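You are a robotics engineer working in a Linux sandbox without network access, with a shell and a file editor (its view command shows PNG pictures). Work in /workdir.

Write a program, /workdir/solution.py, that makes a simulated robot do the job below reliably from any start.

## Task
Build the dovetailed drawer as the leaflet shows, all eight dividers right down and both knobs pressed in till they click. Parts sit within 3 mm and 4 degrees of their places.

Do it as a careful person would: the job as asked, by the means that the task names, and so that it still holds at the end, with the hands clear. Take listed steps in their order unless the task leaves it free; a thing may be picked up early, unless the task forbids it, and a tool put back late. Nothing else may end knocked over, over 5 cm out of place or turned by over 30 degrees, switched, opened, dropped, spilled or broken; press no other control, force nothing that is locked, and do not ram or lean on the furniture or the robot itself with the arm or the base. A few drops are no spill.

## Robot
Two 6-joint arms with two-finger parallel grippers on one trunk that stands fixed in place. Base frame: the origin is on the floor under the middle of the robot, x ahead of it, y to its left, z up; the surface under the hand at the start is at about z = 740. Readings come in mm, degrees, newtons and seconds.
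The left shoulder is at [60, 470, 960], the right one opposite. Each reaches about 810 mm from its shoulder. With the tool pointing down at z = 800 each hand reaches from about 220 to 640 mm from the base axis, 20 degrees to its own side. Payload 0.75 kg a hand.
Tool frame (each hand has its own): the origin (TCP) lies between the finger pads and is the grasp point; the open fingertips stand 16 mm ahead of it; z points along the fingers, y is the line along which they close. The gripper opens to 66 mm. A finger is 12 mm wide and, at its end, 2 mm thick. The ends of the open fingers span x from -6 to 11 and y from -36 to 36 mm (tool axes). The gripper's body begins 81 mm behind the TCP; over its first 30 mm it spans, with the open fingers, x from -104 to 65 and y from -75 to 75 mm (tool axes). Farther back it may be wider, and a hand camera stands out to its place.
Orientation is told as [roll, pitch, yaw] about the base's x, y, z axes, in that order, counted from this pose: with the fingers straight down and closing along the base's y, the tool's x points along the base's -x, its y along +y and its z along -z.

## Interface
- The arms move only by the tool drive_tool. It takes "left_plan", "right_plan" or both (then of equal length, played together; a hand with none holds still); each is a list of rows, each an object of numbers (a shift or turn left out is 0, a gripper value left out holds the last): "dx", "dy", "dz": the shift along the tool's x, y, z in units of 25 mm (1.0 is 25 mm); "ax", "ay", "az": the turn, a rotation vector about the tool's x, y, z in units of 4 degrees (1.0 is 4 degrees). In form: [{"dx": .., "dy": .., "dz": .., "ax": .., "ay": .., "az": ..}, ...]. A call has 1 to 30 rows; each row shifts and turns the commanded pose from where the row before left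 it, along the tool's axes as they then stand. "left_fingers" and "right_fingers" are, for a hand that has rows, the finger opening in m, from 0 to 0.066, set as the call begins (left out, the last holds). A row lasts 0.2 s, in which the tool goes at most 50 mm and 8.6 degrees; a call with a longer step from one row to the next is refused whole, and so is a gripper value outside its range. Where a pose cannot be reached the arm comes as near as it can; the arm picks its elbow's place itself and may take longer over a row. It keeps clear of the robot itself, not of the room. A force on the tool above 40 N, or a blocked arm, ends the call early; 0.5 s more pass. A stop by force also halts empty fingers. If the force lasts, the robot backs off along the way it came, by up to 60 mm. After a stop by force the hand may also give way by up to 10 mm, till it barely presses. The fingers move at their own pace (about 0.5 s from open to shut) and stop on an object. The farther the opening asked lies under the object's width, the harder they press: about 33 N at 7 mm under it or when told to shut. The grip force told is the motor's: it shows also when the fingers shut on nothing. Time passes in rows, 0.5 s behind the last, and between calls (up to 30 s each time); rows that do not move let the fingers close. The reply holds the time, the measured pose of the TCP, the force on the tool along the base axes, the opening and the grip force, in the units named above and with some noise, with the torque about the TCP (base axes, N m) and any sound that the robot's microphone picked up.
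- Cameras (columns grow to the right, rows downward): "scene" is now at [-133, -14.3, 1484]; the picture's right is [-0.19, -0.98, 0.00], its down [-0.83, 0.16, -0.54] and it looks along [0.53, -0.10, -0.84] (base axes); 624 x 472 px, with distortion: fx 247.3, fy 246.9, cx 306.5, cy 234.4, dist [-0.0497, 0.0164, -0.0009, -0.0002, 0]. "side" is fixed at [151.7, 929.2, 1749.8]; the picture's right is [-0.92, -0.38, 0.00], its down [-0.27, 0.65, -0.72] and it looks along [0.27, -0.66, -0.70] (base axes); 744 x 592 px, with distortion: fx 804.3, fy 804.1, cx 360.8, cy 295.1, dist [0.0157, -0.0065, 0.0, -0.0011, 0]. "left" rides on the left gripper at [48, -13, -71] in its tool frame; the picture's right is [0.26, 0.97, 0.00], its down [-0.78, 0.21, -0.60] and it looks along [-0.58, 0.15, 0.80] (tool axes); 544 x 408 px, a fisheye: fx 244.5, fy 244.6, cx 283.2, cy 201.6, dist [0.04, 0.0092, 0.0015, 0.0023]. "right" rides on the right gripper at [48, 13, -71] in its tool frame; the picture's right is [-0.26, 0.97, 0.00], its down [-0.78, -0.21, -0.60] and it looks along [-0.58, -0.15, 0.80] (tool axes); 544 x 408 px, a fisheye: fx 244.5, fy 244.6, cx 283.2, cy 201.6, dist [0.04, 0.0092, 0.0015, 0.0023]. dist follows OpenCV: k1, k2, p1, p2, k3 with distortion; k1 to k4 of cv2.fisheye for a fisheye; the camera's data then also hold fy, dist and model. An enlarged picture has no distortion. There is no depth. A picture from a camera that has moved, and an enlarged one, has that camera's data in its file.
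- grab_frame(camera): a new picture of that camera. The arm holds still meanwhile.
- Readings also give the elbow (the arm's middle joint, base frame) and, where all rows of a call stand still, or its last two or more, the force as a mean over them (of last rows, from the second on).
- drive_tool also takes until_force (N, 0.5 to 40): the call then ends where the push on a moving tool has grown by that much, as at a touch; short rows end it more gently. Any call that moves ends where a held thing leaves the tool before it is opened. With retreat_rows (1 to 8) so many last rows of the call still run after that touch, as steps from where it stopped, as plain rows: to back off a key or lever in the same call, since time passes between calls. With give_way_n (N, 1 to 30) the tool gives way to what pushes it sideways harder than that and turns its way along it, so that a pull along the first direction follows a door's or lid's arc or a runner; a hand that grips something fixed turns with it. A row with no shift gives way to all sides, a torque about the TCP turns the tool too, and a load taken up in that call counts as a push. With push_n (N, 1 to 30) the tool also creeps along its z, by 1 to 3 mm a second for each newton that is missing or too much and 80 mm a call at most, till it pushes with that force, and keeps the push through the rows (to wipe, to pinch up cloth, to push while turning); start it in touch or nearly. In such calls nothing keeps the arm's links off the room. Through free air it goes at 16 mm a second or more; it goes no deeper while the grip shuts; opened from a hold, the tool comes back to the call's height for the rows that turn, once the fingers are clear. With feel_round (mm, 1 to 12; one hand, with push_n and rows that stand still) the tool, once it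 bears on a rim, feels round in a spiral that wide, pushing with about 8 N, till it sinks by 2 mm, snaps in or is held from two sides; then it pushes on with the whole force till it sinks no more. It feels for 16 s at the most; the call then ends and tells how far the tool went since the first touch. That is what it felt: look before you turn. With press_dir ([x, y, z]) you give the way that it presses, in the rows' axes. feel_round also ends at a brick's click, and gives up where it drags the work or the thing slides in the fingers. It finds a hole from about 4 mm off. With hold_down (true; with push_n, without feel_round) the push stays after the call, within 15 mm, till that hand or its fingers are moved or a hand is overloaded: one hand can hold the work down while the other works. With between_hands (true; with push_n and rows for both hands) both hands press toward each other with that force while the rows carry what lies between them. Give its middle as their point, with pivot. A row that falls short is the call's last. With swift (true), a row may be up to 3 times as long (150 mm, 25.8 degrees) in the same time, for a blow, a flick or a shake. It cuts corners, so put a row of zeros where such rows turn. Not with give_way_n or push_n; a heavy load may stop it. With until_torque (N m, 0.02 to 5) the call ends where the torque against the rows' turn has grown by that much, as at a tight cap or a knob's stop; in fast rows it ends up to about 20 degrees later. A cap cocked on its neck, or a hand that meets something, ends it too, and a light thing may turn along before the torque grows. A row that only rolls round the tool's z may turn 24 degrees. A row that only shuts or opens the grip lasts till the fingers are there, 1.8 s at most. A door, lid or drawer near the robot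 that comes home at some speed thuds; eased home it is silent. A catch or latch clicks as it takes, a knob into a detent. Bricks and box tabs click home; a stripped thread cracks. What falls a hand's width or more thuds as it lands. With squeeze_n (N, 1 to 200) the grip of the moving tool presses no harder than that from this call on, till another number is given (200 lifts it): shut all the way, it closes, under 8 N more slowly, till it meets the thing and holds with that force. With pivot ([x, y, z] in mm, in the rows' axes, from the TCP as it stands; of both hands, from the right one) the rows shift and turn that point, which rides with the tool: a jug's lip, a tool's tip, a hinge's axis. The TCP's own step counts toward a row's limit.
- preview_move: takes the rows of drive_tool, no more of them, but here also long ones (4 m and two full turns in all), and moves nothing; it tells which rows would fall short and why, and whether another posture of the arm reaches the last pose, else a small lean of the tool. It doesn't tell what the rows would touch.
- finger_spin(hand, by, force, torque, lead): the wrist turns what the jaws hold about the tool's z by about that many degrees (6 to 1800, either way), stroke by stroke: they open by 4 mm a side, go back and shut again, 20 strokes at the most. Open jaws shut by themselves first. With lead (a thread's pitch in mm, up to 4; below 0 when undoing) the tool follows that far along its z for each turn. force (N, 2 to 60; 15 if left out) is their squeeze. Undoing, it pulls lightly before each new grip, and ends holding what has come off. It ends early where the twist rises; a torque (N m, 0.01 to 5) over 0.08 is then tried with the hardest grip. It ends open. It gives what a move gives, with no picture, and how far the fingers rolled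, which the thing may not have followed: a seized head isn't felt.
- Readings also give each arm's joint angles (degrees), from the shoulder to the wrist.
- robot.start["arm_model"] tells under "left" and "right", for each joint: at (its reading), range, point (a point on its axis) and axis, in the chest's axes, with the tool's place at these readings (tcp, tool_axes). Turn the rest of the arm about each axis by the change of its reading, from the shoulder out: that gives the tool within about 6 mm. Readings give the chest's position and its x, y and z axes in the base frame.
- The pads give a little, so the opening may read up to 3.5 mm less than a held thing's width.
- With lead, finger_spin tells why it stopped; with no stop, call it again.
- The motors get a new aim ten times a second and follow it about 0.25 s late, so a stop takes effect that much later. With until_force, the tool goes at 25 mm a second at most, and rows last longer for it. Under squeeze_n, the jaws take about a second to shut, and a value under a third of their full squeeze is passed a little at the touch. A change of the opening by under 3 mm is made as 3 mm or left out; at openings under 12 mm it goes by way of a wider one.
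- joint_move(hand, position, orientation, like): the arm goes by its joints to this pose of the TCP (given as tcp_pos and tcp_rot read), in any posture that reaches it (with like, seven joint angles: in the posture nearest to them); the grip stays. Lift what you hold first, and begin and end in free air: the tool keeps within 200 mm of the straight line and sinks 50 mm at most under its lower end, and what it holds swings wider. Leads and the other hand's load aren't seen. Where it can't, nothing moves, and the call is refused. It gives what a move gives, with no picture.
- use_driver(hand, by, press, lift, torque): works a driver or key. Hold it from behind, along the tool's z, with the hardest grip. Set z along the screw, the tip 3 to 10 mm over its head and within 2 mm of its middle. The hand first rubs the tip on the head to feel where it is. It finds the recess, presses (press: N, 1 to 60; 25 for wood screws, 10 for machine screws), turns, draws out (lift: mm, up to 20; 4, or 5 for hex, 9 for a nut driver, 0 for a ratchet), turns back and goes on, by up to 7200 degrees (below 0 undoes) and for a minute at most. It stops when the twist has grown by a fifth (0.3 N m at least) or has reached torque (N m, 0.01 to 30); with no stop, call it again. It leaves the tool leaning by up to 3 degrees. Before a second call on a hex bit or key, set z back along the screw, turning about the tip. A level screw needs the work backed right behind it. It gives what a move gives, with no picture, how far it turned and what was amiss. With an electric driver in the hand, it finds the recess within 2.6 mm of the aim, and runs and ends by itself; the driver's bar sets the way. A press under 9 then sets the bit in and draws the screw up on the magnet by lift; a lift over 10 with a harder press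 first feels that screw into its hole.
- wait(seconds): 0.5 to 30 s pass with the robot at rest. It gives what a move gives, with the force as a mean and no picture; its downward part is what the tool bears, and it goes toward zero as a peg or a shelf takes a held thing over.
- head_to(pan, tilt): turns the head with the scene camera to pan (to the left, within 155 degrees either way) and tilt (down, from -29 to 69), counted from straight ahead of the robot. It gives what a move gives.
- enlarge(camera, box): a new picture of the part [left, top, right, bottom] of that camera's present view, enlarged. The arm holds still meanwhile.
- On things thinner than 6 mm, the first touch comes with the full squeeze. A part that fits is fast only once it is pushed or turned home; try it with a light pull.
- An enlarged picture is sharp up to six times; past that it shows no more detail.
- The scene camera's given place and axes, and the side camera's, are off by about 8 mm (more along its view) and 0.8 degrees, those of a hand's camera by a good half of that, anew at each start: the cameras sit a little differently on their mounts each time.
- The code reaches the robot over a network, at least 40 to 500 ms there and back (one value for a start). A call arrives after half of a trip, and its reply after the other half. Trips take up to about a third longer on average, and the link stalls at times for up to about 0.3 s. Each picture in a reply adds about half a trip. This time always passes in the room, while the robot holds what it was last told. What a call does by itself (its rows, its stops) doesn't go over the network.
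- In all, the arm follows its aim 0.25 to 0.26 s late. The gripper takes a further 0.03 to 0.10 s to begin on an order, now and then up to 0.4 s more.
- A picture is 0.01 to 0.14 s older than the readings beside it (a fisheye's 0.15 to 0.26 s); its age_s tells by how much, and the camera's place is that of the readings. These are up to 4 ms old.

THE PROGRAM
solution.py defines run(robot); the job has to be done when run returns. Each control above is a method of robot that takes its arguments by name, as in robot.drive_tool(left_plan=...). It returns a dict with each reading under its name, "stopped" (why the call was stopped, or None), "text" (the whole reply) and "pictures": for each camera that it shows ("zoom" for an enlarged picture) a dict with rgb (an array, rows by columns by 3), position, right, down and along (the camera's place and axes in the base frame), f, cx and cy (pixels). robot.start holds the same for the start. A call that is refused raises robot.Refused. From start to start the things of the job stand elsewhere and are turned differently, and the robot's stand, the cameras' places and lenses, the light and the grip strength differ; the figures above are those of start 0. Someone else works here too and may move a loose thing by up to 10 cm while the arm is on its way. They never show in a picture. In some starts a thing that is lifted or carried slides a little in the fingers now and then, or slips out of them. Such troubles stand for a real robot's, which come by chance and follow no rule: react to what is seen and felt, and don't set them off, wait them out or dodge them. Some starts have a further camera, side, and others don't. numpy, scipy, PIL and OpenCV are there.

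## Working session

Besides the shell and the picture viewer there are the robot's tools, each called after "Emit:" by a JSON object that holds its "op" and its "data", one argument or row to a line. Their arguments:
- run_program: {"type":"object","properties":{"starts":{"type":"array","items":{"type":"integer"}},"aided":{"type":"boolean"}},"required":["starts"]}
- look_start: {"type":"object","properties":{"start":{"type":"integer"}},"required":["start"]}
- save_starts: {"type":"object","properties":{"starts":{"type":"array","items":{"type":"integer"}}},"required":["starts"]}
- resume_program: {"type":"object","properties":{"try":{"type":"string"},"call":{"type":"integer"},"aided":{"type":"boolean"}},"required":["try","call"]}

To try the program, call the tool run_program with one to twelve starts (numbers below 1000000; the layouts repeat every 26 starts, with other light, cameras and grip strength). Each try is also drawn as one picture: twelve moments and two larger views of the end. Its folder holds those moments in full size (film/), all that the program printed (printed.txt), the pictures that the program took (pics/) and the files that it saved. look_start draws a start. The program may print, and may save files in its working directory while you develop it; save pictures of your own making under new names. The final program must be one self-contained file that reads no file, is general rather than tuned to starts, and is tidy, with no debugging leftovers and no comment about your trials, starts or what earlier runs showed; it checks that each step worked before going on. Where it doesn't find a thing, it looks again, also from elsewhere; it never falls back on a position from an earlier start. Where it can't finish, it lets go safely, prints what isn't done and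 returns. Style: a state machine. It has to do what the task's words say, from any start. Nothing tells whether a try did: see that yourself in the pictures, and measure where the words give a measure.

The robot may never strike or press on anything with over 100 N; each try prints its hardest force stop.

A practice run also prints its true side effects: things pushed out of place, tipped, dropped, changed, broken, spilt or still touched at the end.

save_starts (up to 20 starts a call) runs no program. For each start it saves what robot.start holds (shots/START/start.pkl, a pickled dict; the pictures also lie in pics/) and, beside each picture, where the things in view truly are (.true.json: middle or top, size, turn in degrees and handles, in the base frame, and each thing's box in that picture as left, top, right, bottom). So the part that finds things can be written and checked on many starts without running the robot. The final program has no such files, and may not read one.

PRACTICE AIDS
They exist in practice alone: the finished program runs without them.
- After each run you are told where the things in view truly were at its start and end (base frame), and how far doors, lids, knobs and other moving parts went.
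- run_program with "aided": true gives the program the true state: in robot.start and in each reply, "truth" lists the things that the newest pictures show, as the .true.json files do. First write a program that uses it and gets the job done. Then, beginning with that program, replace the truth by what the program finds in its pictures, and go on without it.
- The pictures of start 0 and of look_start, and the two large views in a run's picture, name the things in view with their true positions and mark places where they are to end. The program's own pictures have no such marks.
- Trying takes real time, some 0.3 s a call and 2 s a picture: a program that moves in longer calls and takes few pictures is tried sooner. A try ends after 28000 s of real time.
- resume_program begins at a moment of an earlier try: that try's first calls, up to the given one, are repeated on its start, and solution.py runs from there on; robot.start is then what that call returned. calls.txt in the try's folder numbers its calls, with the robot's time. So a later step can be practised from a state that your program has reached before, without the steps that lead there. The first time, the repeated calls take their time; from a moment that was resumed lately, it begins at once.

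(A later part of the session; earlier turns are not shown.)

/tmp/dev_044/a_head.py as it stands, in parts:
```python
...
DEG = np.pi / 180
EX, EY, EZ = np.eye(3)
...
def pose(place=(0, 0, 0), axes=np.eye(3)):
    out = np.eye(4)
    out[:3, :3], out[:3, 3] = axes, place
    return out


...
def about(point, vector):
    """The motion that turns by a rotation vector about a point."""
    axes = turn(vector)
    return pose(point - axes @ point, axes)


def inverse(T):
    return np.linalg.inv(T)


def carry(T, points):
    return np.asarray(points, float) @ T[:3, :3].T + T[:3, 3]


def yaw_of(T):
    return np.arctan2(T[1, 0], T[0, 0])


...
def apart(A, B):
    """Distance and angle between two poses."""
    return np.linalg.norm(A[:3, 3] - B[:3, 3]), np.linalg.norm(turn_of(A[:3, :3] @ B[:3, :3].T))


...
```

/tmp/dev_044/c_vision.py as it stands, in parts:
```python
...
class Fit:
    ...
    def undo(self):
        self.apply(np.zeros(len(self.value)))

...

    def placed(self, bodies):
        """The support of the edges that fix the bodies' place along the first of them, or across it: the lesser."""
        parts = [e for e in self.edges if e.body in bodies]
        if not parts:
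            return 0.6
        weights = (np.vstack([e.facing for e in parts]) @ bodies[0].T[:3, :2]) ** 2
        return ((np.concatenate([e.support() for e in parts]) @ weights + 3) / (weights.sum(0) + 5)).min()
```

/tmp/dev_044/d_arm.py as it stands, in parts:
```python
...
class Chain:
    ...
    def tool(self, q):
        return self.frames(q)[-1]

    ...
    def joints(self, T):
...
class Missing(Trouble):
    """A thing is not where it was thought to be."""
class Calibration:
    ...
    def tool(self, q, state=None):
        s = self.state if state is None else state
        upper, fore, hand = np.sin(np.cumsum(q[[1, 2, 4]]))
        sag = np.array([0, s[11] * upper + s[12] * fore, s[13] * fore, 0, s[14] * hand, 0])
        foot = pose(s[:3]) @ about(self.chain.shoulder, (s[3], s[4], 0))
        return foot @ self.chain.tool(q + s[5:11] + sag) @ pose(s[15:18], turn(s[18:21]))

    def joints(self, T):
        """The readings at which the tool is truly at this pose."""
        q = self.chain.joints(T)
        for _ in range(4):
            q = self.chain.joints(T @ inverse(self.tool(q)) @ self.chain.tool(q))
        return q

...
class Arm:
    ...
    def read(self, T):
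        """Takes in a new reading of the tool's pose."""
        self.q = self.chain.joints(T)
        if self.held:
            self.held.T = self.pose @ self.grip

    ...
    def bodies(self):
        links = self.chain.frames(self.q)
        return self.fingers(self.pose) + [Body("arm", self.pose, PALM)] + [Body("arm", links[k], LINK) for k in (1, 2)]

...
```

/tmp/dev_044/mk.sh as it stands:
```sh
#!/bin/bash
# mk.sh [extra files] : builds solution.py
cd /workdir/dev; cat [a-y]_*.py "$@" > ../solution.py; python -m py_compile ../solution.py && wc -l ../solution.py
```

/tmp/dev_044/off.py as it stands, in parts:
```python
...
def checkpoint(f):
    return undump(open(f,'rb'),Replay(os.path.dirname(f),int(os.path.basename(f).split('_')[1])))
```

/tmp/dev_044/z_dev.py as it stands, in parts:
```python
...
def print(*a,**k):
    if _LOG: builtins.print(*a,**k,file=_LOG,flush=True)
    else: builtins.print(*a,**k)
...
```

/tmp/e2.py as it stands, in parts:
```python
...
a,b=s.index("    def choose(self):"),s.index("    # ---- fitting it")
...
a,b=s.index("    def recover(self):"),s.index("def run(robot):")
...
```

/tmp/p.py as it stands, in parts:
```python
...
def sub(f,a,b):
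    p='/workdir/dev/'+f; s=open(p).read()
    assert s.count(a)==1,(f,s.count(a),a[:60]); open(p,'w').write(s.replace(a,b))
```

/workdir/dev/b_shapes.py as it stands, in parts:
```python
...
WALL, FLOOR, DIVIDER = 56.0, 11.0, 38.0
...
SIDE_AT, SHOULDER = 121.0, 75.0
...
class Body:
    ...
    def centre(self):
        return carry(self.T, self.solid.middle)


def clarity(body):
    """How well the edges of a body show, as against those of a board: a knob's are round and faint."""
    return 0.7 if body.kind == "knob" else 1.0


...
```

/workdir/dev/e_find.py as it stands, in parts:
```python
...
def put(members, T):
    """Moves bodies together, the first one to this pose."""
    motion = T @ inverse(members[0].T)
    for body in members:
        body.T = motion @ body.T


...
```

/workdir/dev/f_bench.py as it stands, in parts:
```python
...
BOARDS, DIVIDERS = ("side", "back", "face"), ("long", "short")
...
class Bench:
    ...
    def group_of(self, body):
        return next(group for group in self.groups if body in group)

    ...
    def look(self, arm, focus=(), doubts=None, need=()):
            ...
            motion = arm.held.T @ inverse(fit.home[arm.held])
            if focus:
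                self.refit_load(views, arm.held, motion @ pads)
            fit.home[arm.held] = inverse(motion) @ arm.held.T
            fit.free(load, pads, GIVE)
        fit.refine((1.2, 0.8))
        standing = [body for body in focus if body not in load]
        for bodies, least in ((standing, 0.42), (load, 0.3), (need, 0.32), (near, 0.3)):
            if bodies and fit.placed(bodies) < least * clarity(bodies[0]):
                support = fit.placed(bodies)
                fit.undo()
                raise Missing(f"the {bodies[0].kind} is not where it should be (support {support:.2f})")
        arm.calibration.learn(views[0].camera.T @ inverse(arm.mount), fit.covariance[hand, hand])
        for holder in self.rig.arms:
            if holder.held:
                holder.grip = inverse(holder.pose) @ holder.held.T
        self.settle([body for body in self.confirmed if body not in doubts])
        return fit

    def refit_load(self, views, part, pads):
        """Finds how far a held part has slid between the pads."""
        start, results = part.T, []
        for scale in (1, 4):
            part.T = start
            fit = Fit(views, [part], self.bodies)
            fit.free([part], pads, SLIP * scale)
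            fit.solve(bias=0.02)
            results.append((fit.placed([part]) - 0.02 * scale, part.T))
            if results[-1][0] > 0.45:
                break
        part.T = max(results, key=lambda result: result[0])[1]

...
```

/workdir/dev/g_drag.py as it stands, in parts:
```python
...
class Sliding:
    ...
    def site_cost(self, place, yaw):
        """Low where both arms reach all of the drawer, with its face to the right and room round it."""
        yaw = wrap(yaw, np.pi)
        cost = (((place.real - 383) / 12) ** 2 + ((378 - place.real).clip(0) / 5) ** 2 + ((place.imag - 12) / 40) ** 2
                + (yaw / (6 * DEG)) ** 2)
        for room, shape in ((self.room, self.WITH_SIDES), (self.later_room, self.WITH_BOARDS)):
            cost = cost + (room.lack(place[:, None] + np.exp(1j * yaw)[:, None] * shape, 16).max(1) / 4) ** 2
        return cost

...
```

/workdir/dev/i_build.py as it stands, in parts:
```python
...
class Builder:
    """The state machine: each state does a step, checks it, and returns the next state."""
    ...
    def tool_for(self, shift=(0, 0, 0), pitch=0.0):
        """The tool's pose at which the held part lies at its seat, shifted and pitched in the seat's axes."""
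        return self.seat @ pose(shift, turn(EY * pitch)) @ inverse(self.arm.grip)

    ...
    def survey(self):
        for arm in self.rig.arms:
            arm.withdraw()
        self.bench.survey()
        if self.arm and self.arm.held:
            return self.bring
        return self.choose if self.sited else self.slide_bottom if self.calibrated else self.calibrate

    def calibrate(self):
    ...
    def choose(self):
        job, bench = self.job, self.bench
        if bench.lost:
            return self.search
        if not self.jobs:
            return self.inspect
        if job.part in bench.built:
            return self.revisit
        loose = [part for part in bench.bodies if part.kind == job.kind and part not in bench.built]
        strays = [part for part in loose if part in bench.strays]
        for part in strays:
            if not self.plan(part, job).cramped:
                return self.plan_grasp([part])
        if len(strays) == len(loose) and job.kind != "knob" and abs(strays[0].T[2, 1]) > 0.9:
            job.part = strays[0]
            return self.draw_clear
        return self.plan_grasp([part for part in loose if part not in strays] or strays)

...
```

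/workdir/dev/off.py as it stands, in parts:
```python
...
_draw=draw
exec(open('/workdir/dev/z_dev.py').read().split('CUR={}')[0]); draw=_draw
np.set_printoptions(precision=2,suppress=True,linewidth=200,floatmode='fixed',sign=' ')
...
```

View /workdir/pics/m.png

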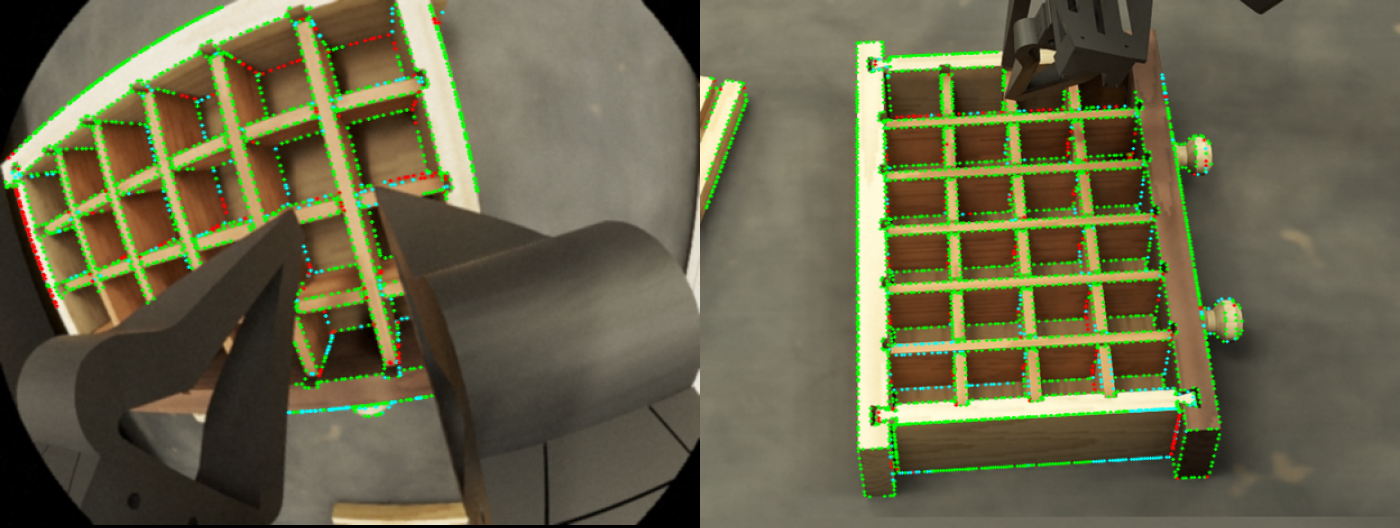

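```bash
cd /workdir; cat > /tmp/e.py <<'E'
exec(open('/tmp/p.py').read())
sub('c_vision.py','''    def placed(self, bodies):
        """The support of the edges that fix the bodies' place along the first of them, or across it: the lesser."""
''','''    def placed(self, bodies, axes=(0, 1)):
        """The support of the edges that fix the bodies' place along each of these axes of the first: the least."""
''')
sub('c_vision.py','bodies[0].T[:3, :2]) ** 2','bodies[0].T[:3, axes]) ** 2')
sub('f_bench.py','''            if bodies and fit.placed(bodies) < least * clarity(bodies[0]):
                support = fit.placed(bodies)
                fit.undo()
                raise Missing(f"the {bodies[0].kind} is not where it should be (support {support:.2f})")
''','''            if bodies and fit.placed(bodies, self.loose_axes(bodies[0])) < least * clarity(bodies[0]):
                fit.undo()
                raise Missing(f"the {bodies[0].kind} is not where it should be")
''')
sub('f_bench.py','''    def refit_load(self''','''    def loose_axes(self, body):
        """The axes along which a body's place has to be seen; the walls fix a divider between them lengthwise."""
        inside = (np.abs(carry(inverse(self.bottom.T), body.centre())) < (SIDE_AT, SHOULDER, WALL)).all()
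        return (1,) if inside and body.kind in DIVIDERS else (0, 1)

    def refit_load(self''')
E
python /tmp/e.py; sed -n 213,240p runs/049_start107/log.txt | cut -c1-200; sed -n 76,90p runs/049_start112/log.txt | cut -c1-200
```

```text
[234] choose knob 1 t=436 real=511
[234] reach knob 1 t=436 real=515
  grasp right tilt 0 at -19 open 46/46 cost 0.0 drop 0 top True inner True unseen True
  move 235 r 17 miss [-1.1  0.8  1.0  0.4  0.0 -0.1] F [-16.0  -4.0  -0.0] w 45.6 
  look 236 corr [-0.4  0.2 -1.4  0.6  0.1 -0.1] sup 0.59 0.78 part 0.49/152 pl 0.43 foc 0.58  3s
[238] take knob 1 t=445 real=523
  move 239 r 5 miss [-0.1 -0.5  0.3  0.1 -0.2 -0.0] F [ 4.0  2.0  4.0] w 45.6 
  look 239 corr [-0.1 -0.4 -0.1  0.2  0.0 -0.0] sup 0.59 part 0.43/104 pl 0.42 foc 0.60  1s
  move 241 r 8 miss [-0.1 -0.9  0.3 -0.3 -0.2  0.1] F [ 2.0  1.0  3.0] w 45.6 
  move 243 r 8 miss [-0.1 -0.7  0.8 -0.2 -0.2 -0.3] F [-1.0 -1.0 -6.0] w 22.4  off [-213.5 -179.6   63.9   -0.5    0.1  -88.5]
  look 243 corr [-0.1 -0.3 -0.3  0.0 -0.1  0.0] sup 0.60 part 0.52/128 pl 0.48 foc 0.60 grip [ 0.7 -0.1 -1.8 -0.0  0.5 -0.2]  off [-213.6 -180.3   65.6   -0.9   -0.3  -88.3] 2s
[244] bring knob 1 t=454 real=534
  move 246 r 59 miss [ 0.2 -0.1  0.4 -0.1 -0.1  0.0] F [-10.0 -10.0  -0.0] w 22.4  off [-30.1  -0.2  63.3  -0.1   0.1   0.0]
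  look 246 corr [ 0.2  2.1  0.3 -1.7  0.8 -0.1] sup 0.67 0.84 part 0.57/157 pl 0.53 foc 0.80 grip [-0.1  0.0  0.0 -0.0 -0.4 -0.2]  off [-28.0  -0.1  62.8   0.6   2.2   0.1] 4s
[248] start_knob knob 1 t=468 real=549
  move 249 r 6 miss [-0.0  1.1  0.5  0.1  0.1  0.0] F [ 2.0  2.0  4.0] w 22.4  off [-20.9   0.1   5.6   0.1  -0.1   0.0]
  look 249 corr [ 0.0 -2.0 -2.0  0.1  0.2 -0.1] sup 0.73 0.84 part 0.68/147 pl 0.64 foc 0.82 grip [ 0.1  0.0 -0.1  0.0 -0.1 -0.1]  off [-23.0   0.1   3.7   0.3  -0.1   0.0] 3s
  move 252 r 7 miss [ 0.1  0.2 -0.4  0.0 -0.1 -0.1] F [-10.0 -11.0   2.0] w 22.4  off [-12.8  -0.1  -0.3  -0.1  -0.1  -0.1]
  look 252 corr [-0.3 -0.1 -0.3  0.3 -0.2  0.0] sup 0.61 0.83 part 0.68/125 pl 0.66 foc 0.77 grip [ 0.1  0.0 -0.1  0.0  0.1 -0.1]  off [-12.8   0.2  -0.4  -0.3  -0.5  -0.1] 5s
  move 255 r 8 miss [ 0.6 -0.2 -0.3  0.1 -0.1 -0.2] F [-10.0 -10.0   2.0] w 22.4  off [-13.1  -0.7  -0.3  -0.1  -0.1  -0.2]
  move 256 r 8 miss [ 0.7 -0.0 -0.6 -0.0 -0.2  0.2] F [-11.0 -10.0   3.0] w 22.4  off [-13.0  -0.6  -0.6  -0.2   0.0   0.2]
  move 257 r 8 miss [ 1.0 -0.2 -0.3 -0.1 -0.1 -0.0] F [-10.0 -11.0   1.0] w 22.4  off [-13.2  -1.0  -0.4  -0.1   0.1  -0.0]
  move 258 r 8 miss [ 0.6  0.8  0.2  0.1  0.0 -0.1] F [-11.0 -10.0   2.0] w 22.4  off [-12.2  -0.6   0.2   0.0  -0.1  -0.1]
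  move 259 r 9 miss [ 1.3 -2.7 -1.0 -0.2  0.1 -0.3] F [-10.0 -14.0   2.0] w 22.4  off [-2.7 -1.5 -1.1  0.1  0.2 -0.3]
  look 259 corr [-0.3  0.4  1.1  0.7 -0.3 -0.0] sup 0.70 0.79 part 0.66/108 pl 0.63 foc 0.75 grip [-0.2 -0.0  0.2  0.0  0.1 -0.1]  off [-10.1   1.3   0.1  -0.2  -0.6  -1.9] 3s
knob 1: the peg has missed the hole
[261] recover knob 1 t=487 real=578
  move 262 r 7 miss [-1.7  0.5 -0.4 -0.0  0.2  0.1] F [11.0 11.0 -4.0] w 22.4  off [-25.6   3.1  -0.2  -0.0  -0.6  -1.8]
  move 88 r 9 miss [-0.1  0.7 -1.7 -0.1 -0.2 -0.0] F [ 1.0  1.0 -6.0] w 11.5  off [258.2 297.5  78.6   0.2  -0.3  83.7]
  look 88 corr [ 0.0 -0.5  0.0 -0.1 -0.1 -0.0] sup 0.69 part 0.71/347 pl 0.56 foc 0.60 grip [ 0.9 -0.3 -0.2 -0.5  0.3  0.1]  off [259.8 298.8  79.0  -0.0  -1.0  83.6] 2s
[89] bring the near side t=191 real=232
  move 90 r 26 miss [ 0.0  0.9 -1.7 -0.1 -0.3 -0.1] F [ -5.0 -12.0  -2.0] w 11.5  off [ -0.8 -19.7  78.4   0.2  -0.2  -0.1]
  look 90 corr [-1.4 -0.4  1.5  0.2  0.2 -0.1] sup 0.77 0.74 part 0.78/624 pl 0.73 foc 0.66 grip [-0.4 -0.1  0.4  0.2 -0.3  0.1]  off [ -2.4 -21.7  79.3   0.3   0.3  -0.4] 4s
[92] stand_side the near side t=198 real=246
  move 93 r 8 miss [ 0.3 -1.6 -1.2 -0.1  0.1  0.2] F [ 0.0  2.0  3.0] w 11.5  off [  1.6 -15.9   7.8  -0.1  -0.1   0.2]
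  look 93 corr [ 0.9 -0.1 -0.5 -0.1  0.0 -0.0] sup 0.77 0.85 part 0.78/579 pl 0.71 foc 0.86 grip [-0.0  0.0  0.2  0.0 -0.1 -0.0]  off [  2.1 -14.2   7.1  -0.1  -0.0   0.4] 6s
  move 96 r 6 miss [-0.2  0.9  0.4 -0.0  0.1 -0.0] F [ -5.0 -10.0   1.0] w 11.5  off [-0.9 -9.2  3.4 -0.1  0.0 -0.0]
  move 97 r 7 miss [-0.7  0.7  0.4  0.2 -0.1 -0.1] F [ -5.0 -10.0   2.0] w 11.5  off [-1.0 -9.6  3.3  0.1  0.2 -0.1]
  move 98 r 4 miss [-0.0  1.3  2.6  0.3 -0.1 -0.2] F [-4.0 -9.0  5.0] w 11.5  off [-1.6 -7.8  0.5  0.2  0.3 -0.2]
  move 99 r 1 miss [ 1.3  0.4  2.7  0.5 -0.2  0.3] F [ 4.0 13.0 -3.0] w 11.5  off [ 0.4 -6.4  0.5  0.3  0.5  0.3]
  move 100 r 1 miss [ 2.0  3.7  7.2  0.7 -0.3  0.2] F [-2.0 -6.0 -4.0] w 11.5  off [-3.2 -5.3  4.9  0.4  0.7  0.2]
the near side: it does not come down on the table
[100] recover the near side t=210 real=263
```

```bash
cd /workdir; python - <<'E'
exec(open('/workdir/dev/off.py').read())
for d in sorted(glob.glob('runs/049_start*')):
    o=d[-3:]
    for f in sorted(glob.glob(d+'/ck_*')):
        nm=os.path.basename(f)[8:-4]
        if nm in('stand_side','push_wall','slide_side','start_board'):
            B=checkpoint(f).__self__; b=B.bench; o+=' | %s%d %.0f'%(nm[:2],len(B.done),b.bottom.T[0,3])
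            if nm=='stand_side' and len(B.done)==1:
                T=B.tool_for((0,-16,9)); q=B.arm.calibration.joints(T); o+=' (%s read x %.0f yaw %.0f)'%(B.arm.hand[0],B.arm.chain.tool(q)[0,3],yaw_of(b.bottom.T)/DEG)
            if nm=='start_board': break
    print(o)
E
sed -n 91,112p runs/049_start112/log.txt | cut -c1-200
```

```text
104 | st0 396 | pu0 396 | st1 391 (r read x 252 yaw 1) | pu1 390 | st2 382
105 | st0 385 | pu0 385 | st1 383 (r read x 242 yaw 3) | pu1 383 | st2 374
106 | st0 390 | pu0 390 | st1 387 (l read x 248 yaw -5) | pu1 387 | st2 376
107 | st0 383 | pu0 383 | st1 381 (r read x 244 yaw -2) | pu1 381 | sl1 370 | pu1 370 | sl1 369 | pu1 369 | st2 366
108 | st0 390 | pu0 390 | st1 386 (r read x 253 yaw -0) | pu1 386 | sl1 376 | pu1 376 | st2 373
109 | st0 381 | pu0 381 | st1 377 (l read x 237 yaw -1) | pu1 375 | st2 367
110 | st0 396 | pu0 395 | st1 393 (r read x 253 yaw 4) | pu1 393 | st2 383
111 | st0 387 | pu0 387 | st1 384 (l read x 251 yaw 4) | pu1 383 | sl1 377 | pu1 377 | st2 373
112 | st0 376 | pu0 376 | st1 373 (r read x 234 yaw 7) | st1 373 (r read x 232 yaw 6) | pu1 373 | sl1 362 | pu1 362 | st2 360
113 | st0 397 | pu0 397 | st1 394 (l read x 258 yaw 5) | pu1 394 | st2 384
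114 | st0 386 | pu0 386 | st1 381 (r read x 242 yaw 4) | pu1 381 | st2 373
115 | st0 391 | pu0 391 | st1 387 (r read x 249 yaw 1) | pu1 388 | sl1 379 | pu1 379 | st2 376
  move 101 r 6 miss [ 1.3  0.4 -1.3 -0.2  0.1  0.1] F [ 5.0 11.0 -5.0] w 11.5  off [ -3.3 -20.0   3.6   0.3   0.5   0.3]
  move 102 r 8 miss [ 0.8  1.0  0.6  0.4 -0.3 -0.0] F [-0.0 -0.0 -7.0] w 11.5  off [ -4.5 -18.8  81.3   0.6   0.9   0.3]
[103] bring the near side t=215 real=268
  move 104 r 5 miss [-0.6 -0.4  0.3  0.2 -0.0 -0.0] F [ 3.0 13.0 -3.0] w 11.5  off [  0.2 -20.7  80.2   0.0   0.2  -0.0]
  look 104 corr [-0.3 -0.3  0.5  0.0  0.1  0.1] sup 0.78 0.72 part 0.77/621 pl 0.70 foc 0.61 grip [-0.1 -0.0  0.1  0.3  0.5  0.2]  off [  0.5 -21.1  80.8   0.2  -0.3  -0.2] 3s
[106] stand_side the near side t=217 real=273
  move 107 r 8 miss [-1.3  0.1  2.3 -0.2 -0.2 -0.1] F [-0.0  2.0  3.0] w 11.5  off [ -0.1 -17.3  11.4   0.1  -0.2  -0.1]
  look 107 corr [-0.1 -0.3 -0.2 -0.1  0.1 -0.0] sup 0.77 0.83 part 0.76/584 pl 0.74 foc 0.86 grip [-0.0  0.0 -0.0  0.0 -0.0 -0.0]  off [  0.4 -17.2  11.3   0.1  -0.3  -0.1] 4s
  move 110 r 6 miss [-0.8  1.0  0.6  0.2  0.1  0.0] F [-4.0 -8.0  3.0] w 11.5  off [-1.3 -9.7  3.6 -0.1  0.2  0.0]
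  move 111 r 7 miss [ 0.2 -0.3  0.1 -0.0 -0.0  0.0] F [ -5.0 -11.0   2.0] w 11.5  off [ 0.4 -8.8  3.1  0.0 -0.0  0.0]
  move 112 r 4 miss [ 0.8  0.4  2.7  0.4 -0.2  0.0] F [-3.0 -6.0  6.0] w 11.5  off [-0.6 -6.9  0.6  0.2  0.4  0.0]
  move 113 r 1 miss [ 0.7  0.6  2.8  0.7 -0.2  0.1] F [ 4.0 14.0 -2.0] w 11.5  off [-0.7 -7.0  0.6  0.3  0.7  0.1]
  move 114 r 1 miss [ 0.6  1.0  2.8  0.7 -0.2  0.1] F [ 5.0 12.0 -2.0] w 11.5  off [-0.6 -7.0  0.6  0.3  0.7  0.1]
  move 115 r 1 miss [ 0.6  1.3  2.8  0.7 -0.2  0.1] F [ 3.0 11.0 -4.0] w 11.5  off [-0.5 -7.0  0.6  0.3  0.7  0.1]
[115] release the near side t=230 real=289
  move 117 r 5 miss [ 1.0  0.7 -1.1  0.2 -0.1 -0.1] F [ 0.0  1.0 -6.0] w 34.6 
[117] check the near side t=233 real=291
  look 117 corr [ 0.3 -0.3 -0.2 -0.1  0.1  0.0] sup 0.74 0.79 part 0.72/588 pl 0.71 foc 0.73  4s
checked the near side [ 0.5 -6.7  0.0  0.0  0.0 -0.0] [ 0.0  0.0]  -> push_wall
[119] push_wall the near side t=233 real=295
  move 121 r 41 miss [ 1.5 -0.4 -0.2 -0.0 -0.1  0.3] F [17.0 13.0 -2.0] w 65.9 
  look 122 corr [ 0.1 -0.2  1.1 -0.0 -0.2  0.1] sup 0.70 0.85 part 0.85/539 pl 0.71 foc 0.76  3s
```

```bash
cd /workdir; cat > /tmp/e.py <<'E'
exec(open('/tmp/p.py').read())
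sub('g_drag.py','((place.real - 383) / 12) ** 2 + ((378 - place.real).clip(0) / 5) ** 2','((place.real - 388) / 12) ** 2 + ((384 - place.real).clip(0) / 5) ** 2')
sub('i_build.py','''        self.bench.survey()
        if self.arm and self.arm.held:
            return self.bring
        return self.choose if self.sited else self.slide_bottom if self.calibrated else self.calibrate
''','''        last = self.bench.bottom.T
        self.bench.survey()
        if len(self.bench.built) == 1 and apart(last, self.bench.bottom.T)[0] > 15:
            self.sited = False
        if self.arm and self.arm.held:
            return self.bring if self.sited else self.stop_over
        return self.choose if self.calibrated else self.calibrate
''')
sub('i_build.py','''        if not self.jobs:
            return self.inspect
''','''        if not self.sited:
            return self.slide_bottom
        if not self.jobs:
            return self.inspect
''')
s=open('/workdir/dev/z_dev.py').read()
s+='''
MOVES=None
def _shift(b,group,what):
    r=np.random.default_rng(int(abs(group[0].T[0,3])*1000)); a=r.uniform(0,2*np.pi); d=r.uniform(10,100); yaw=r.normal()*10
    T=pose((d*np.cos(a),d*np.sin(a),0))@about(group[0].T[:3,3],EZ*yaw*DEG)@group[0].T
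    if T[0,3]>300: print('   MOVED',what,'%.0f at %.0f yaw %.0f'%(d,a/DEG,yaw)); put(group,T)
_pg=Builder.plan_grasp
def plan_grasp(self,parts):
    j=self.job
    if MOVES and not j.troubles and not j.stopovers and MOVES(self): _shift(self,self.bench.group_of(parts[0]),j.name)
    return _pg(self,parts)
Builder.plan_grasp=plan_grasp
_cal=Builder.calibrate
def calibrate(self):
    r=_cal(self)
    if MOVES and MOVES(self): _shift(self,self.bench.built,'bottom')
    return r
Builder.calibrate=calibrate
'''
open('/workdir/dev/z_dev.py','w').write(s)
E
python /tmp/e.py; cat > /tmp/x.py <<'E'
STOP=lambda b,s: b.rig.robot.n>2000 or sum(j.troubles for j in b.done+b.jobs)>26 or max(j.troubles for j in b.done+b.jobs)>8
DROPS=lambda b: np.random.default_rng(int(abs(b.arm.pose[1,3])*1000)).random()<(0.3 if len(b.done)<6 else 0.1)
MOVES=lambda b: np.random.default_rng(int(abs(b.arm.pose[0,3])*1000)).random()<0.2
E
dev/mk.sh z_dev.py /tmp/x.py; cp -r dev /tmp/dev_050
```

```text
2577 ../solution.py
```

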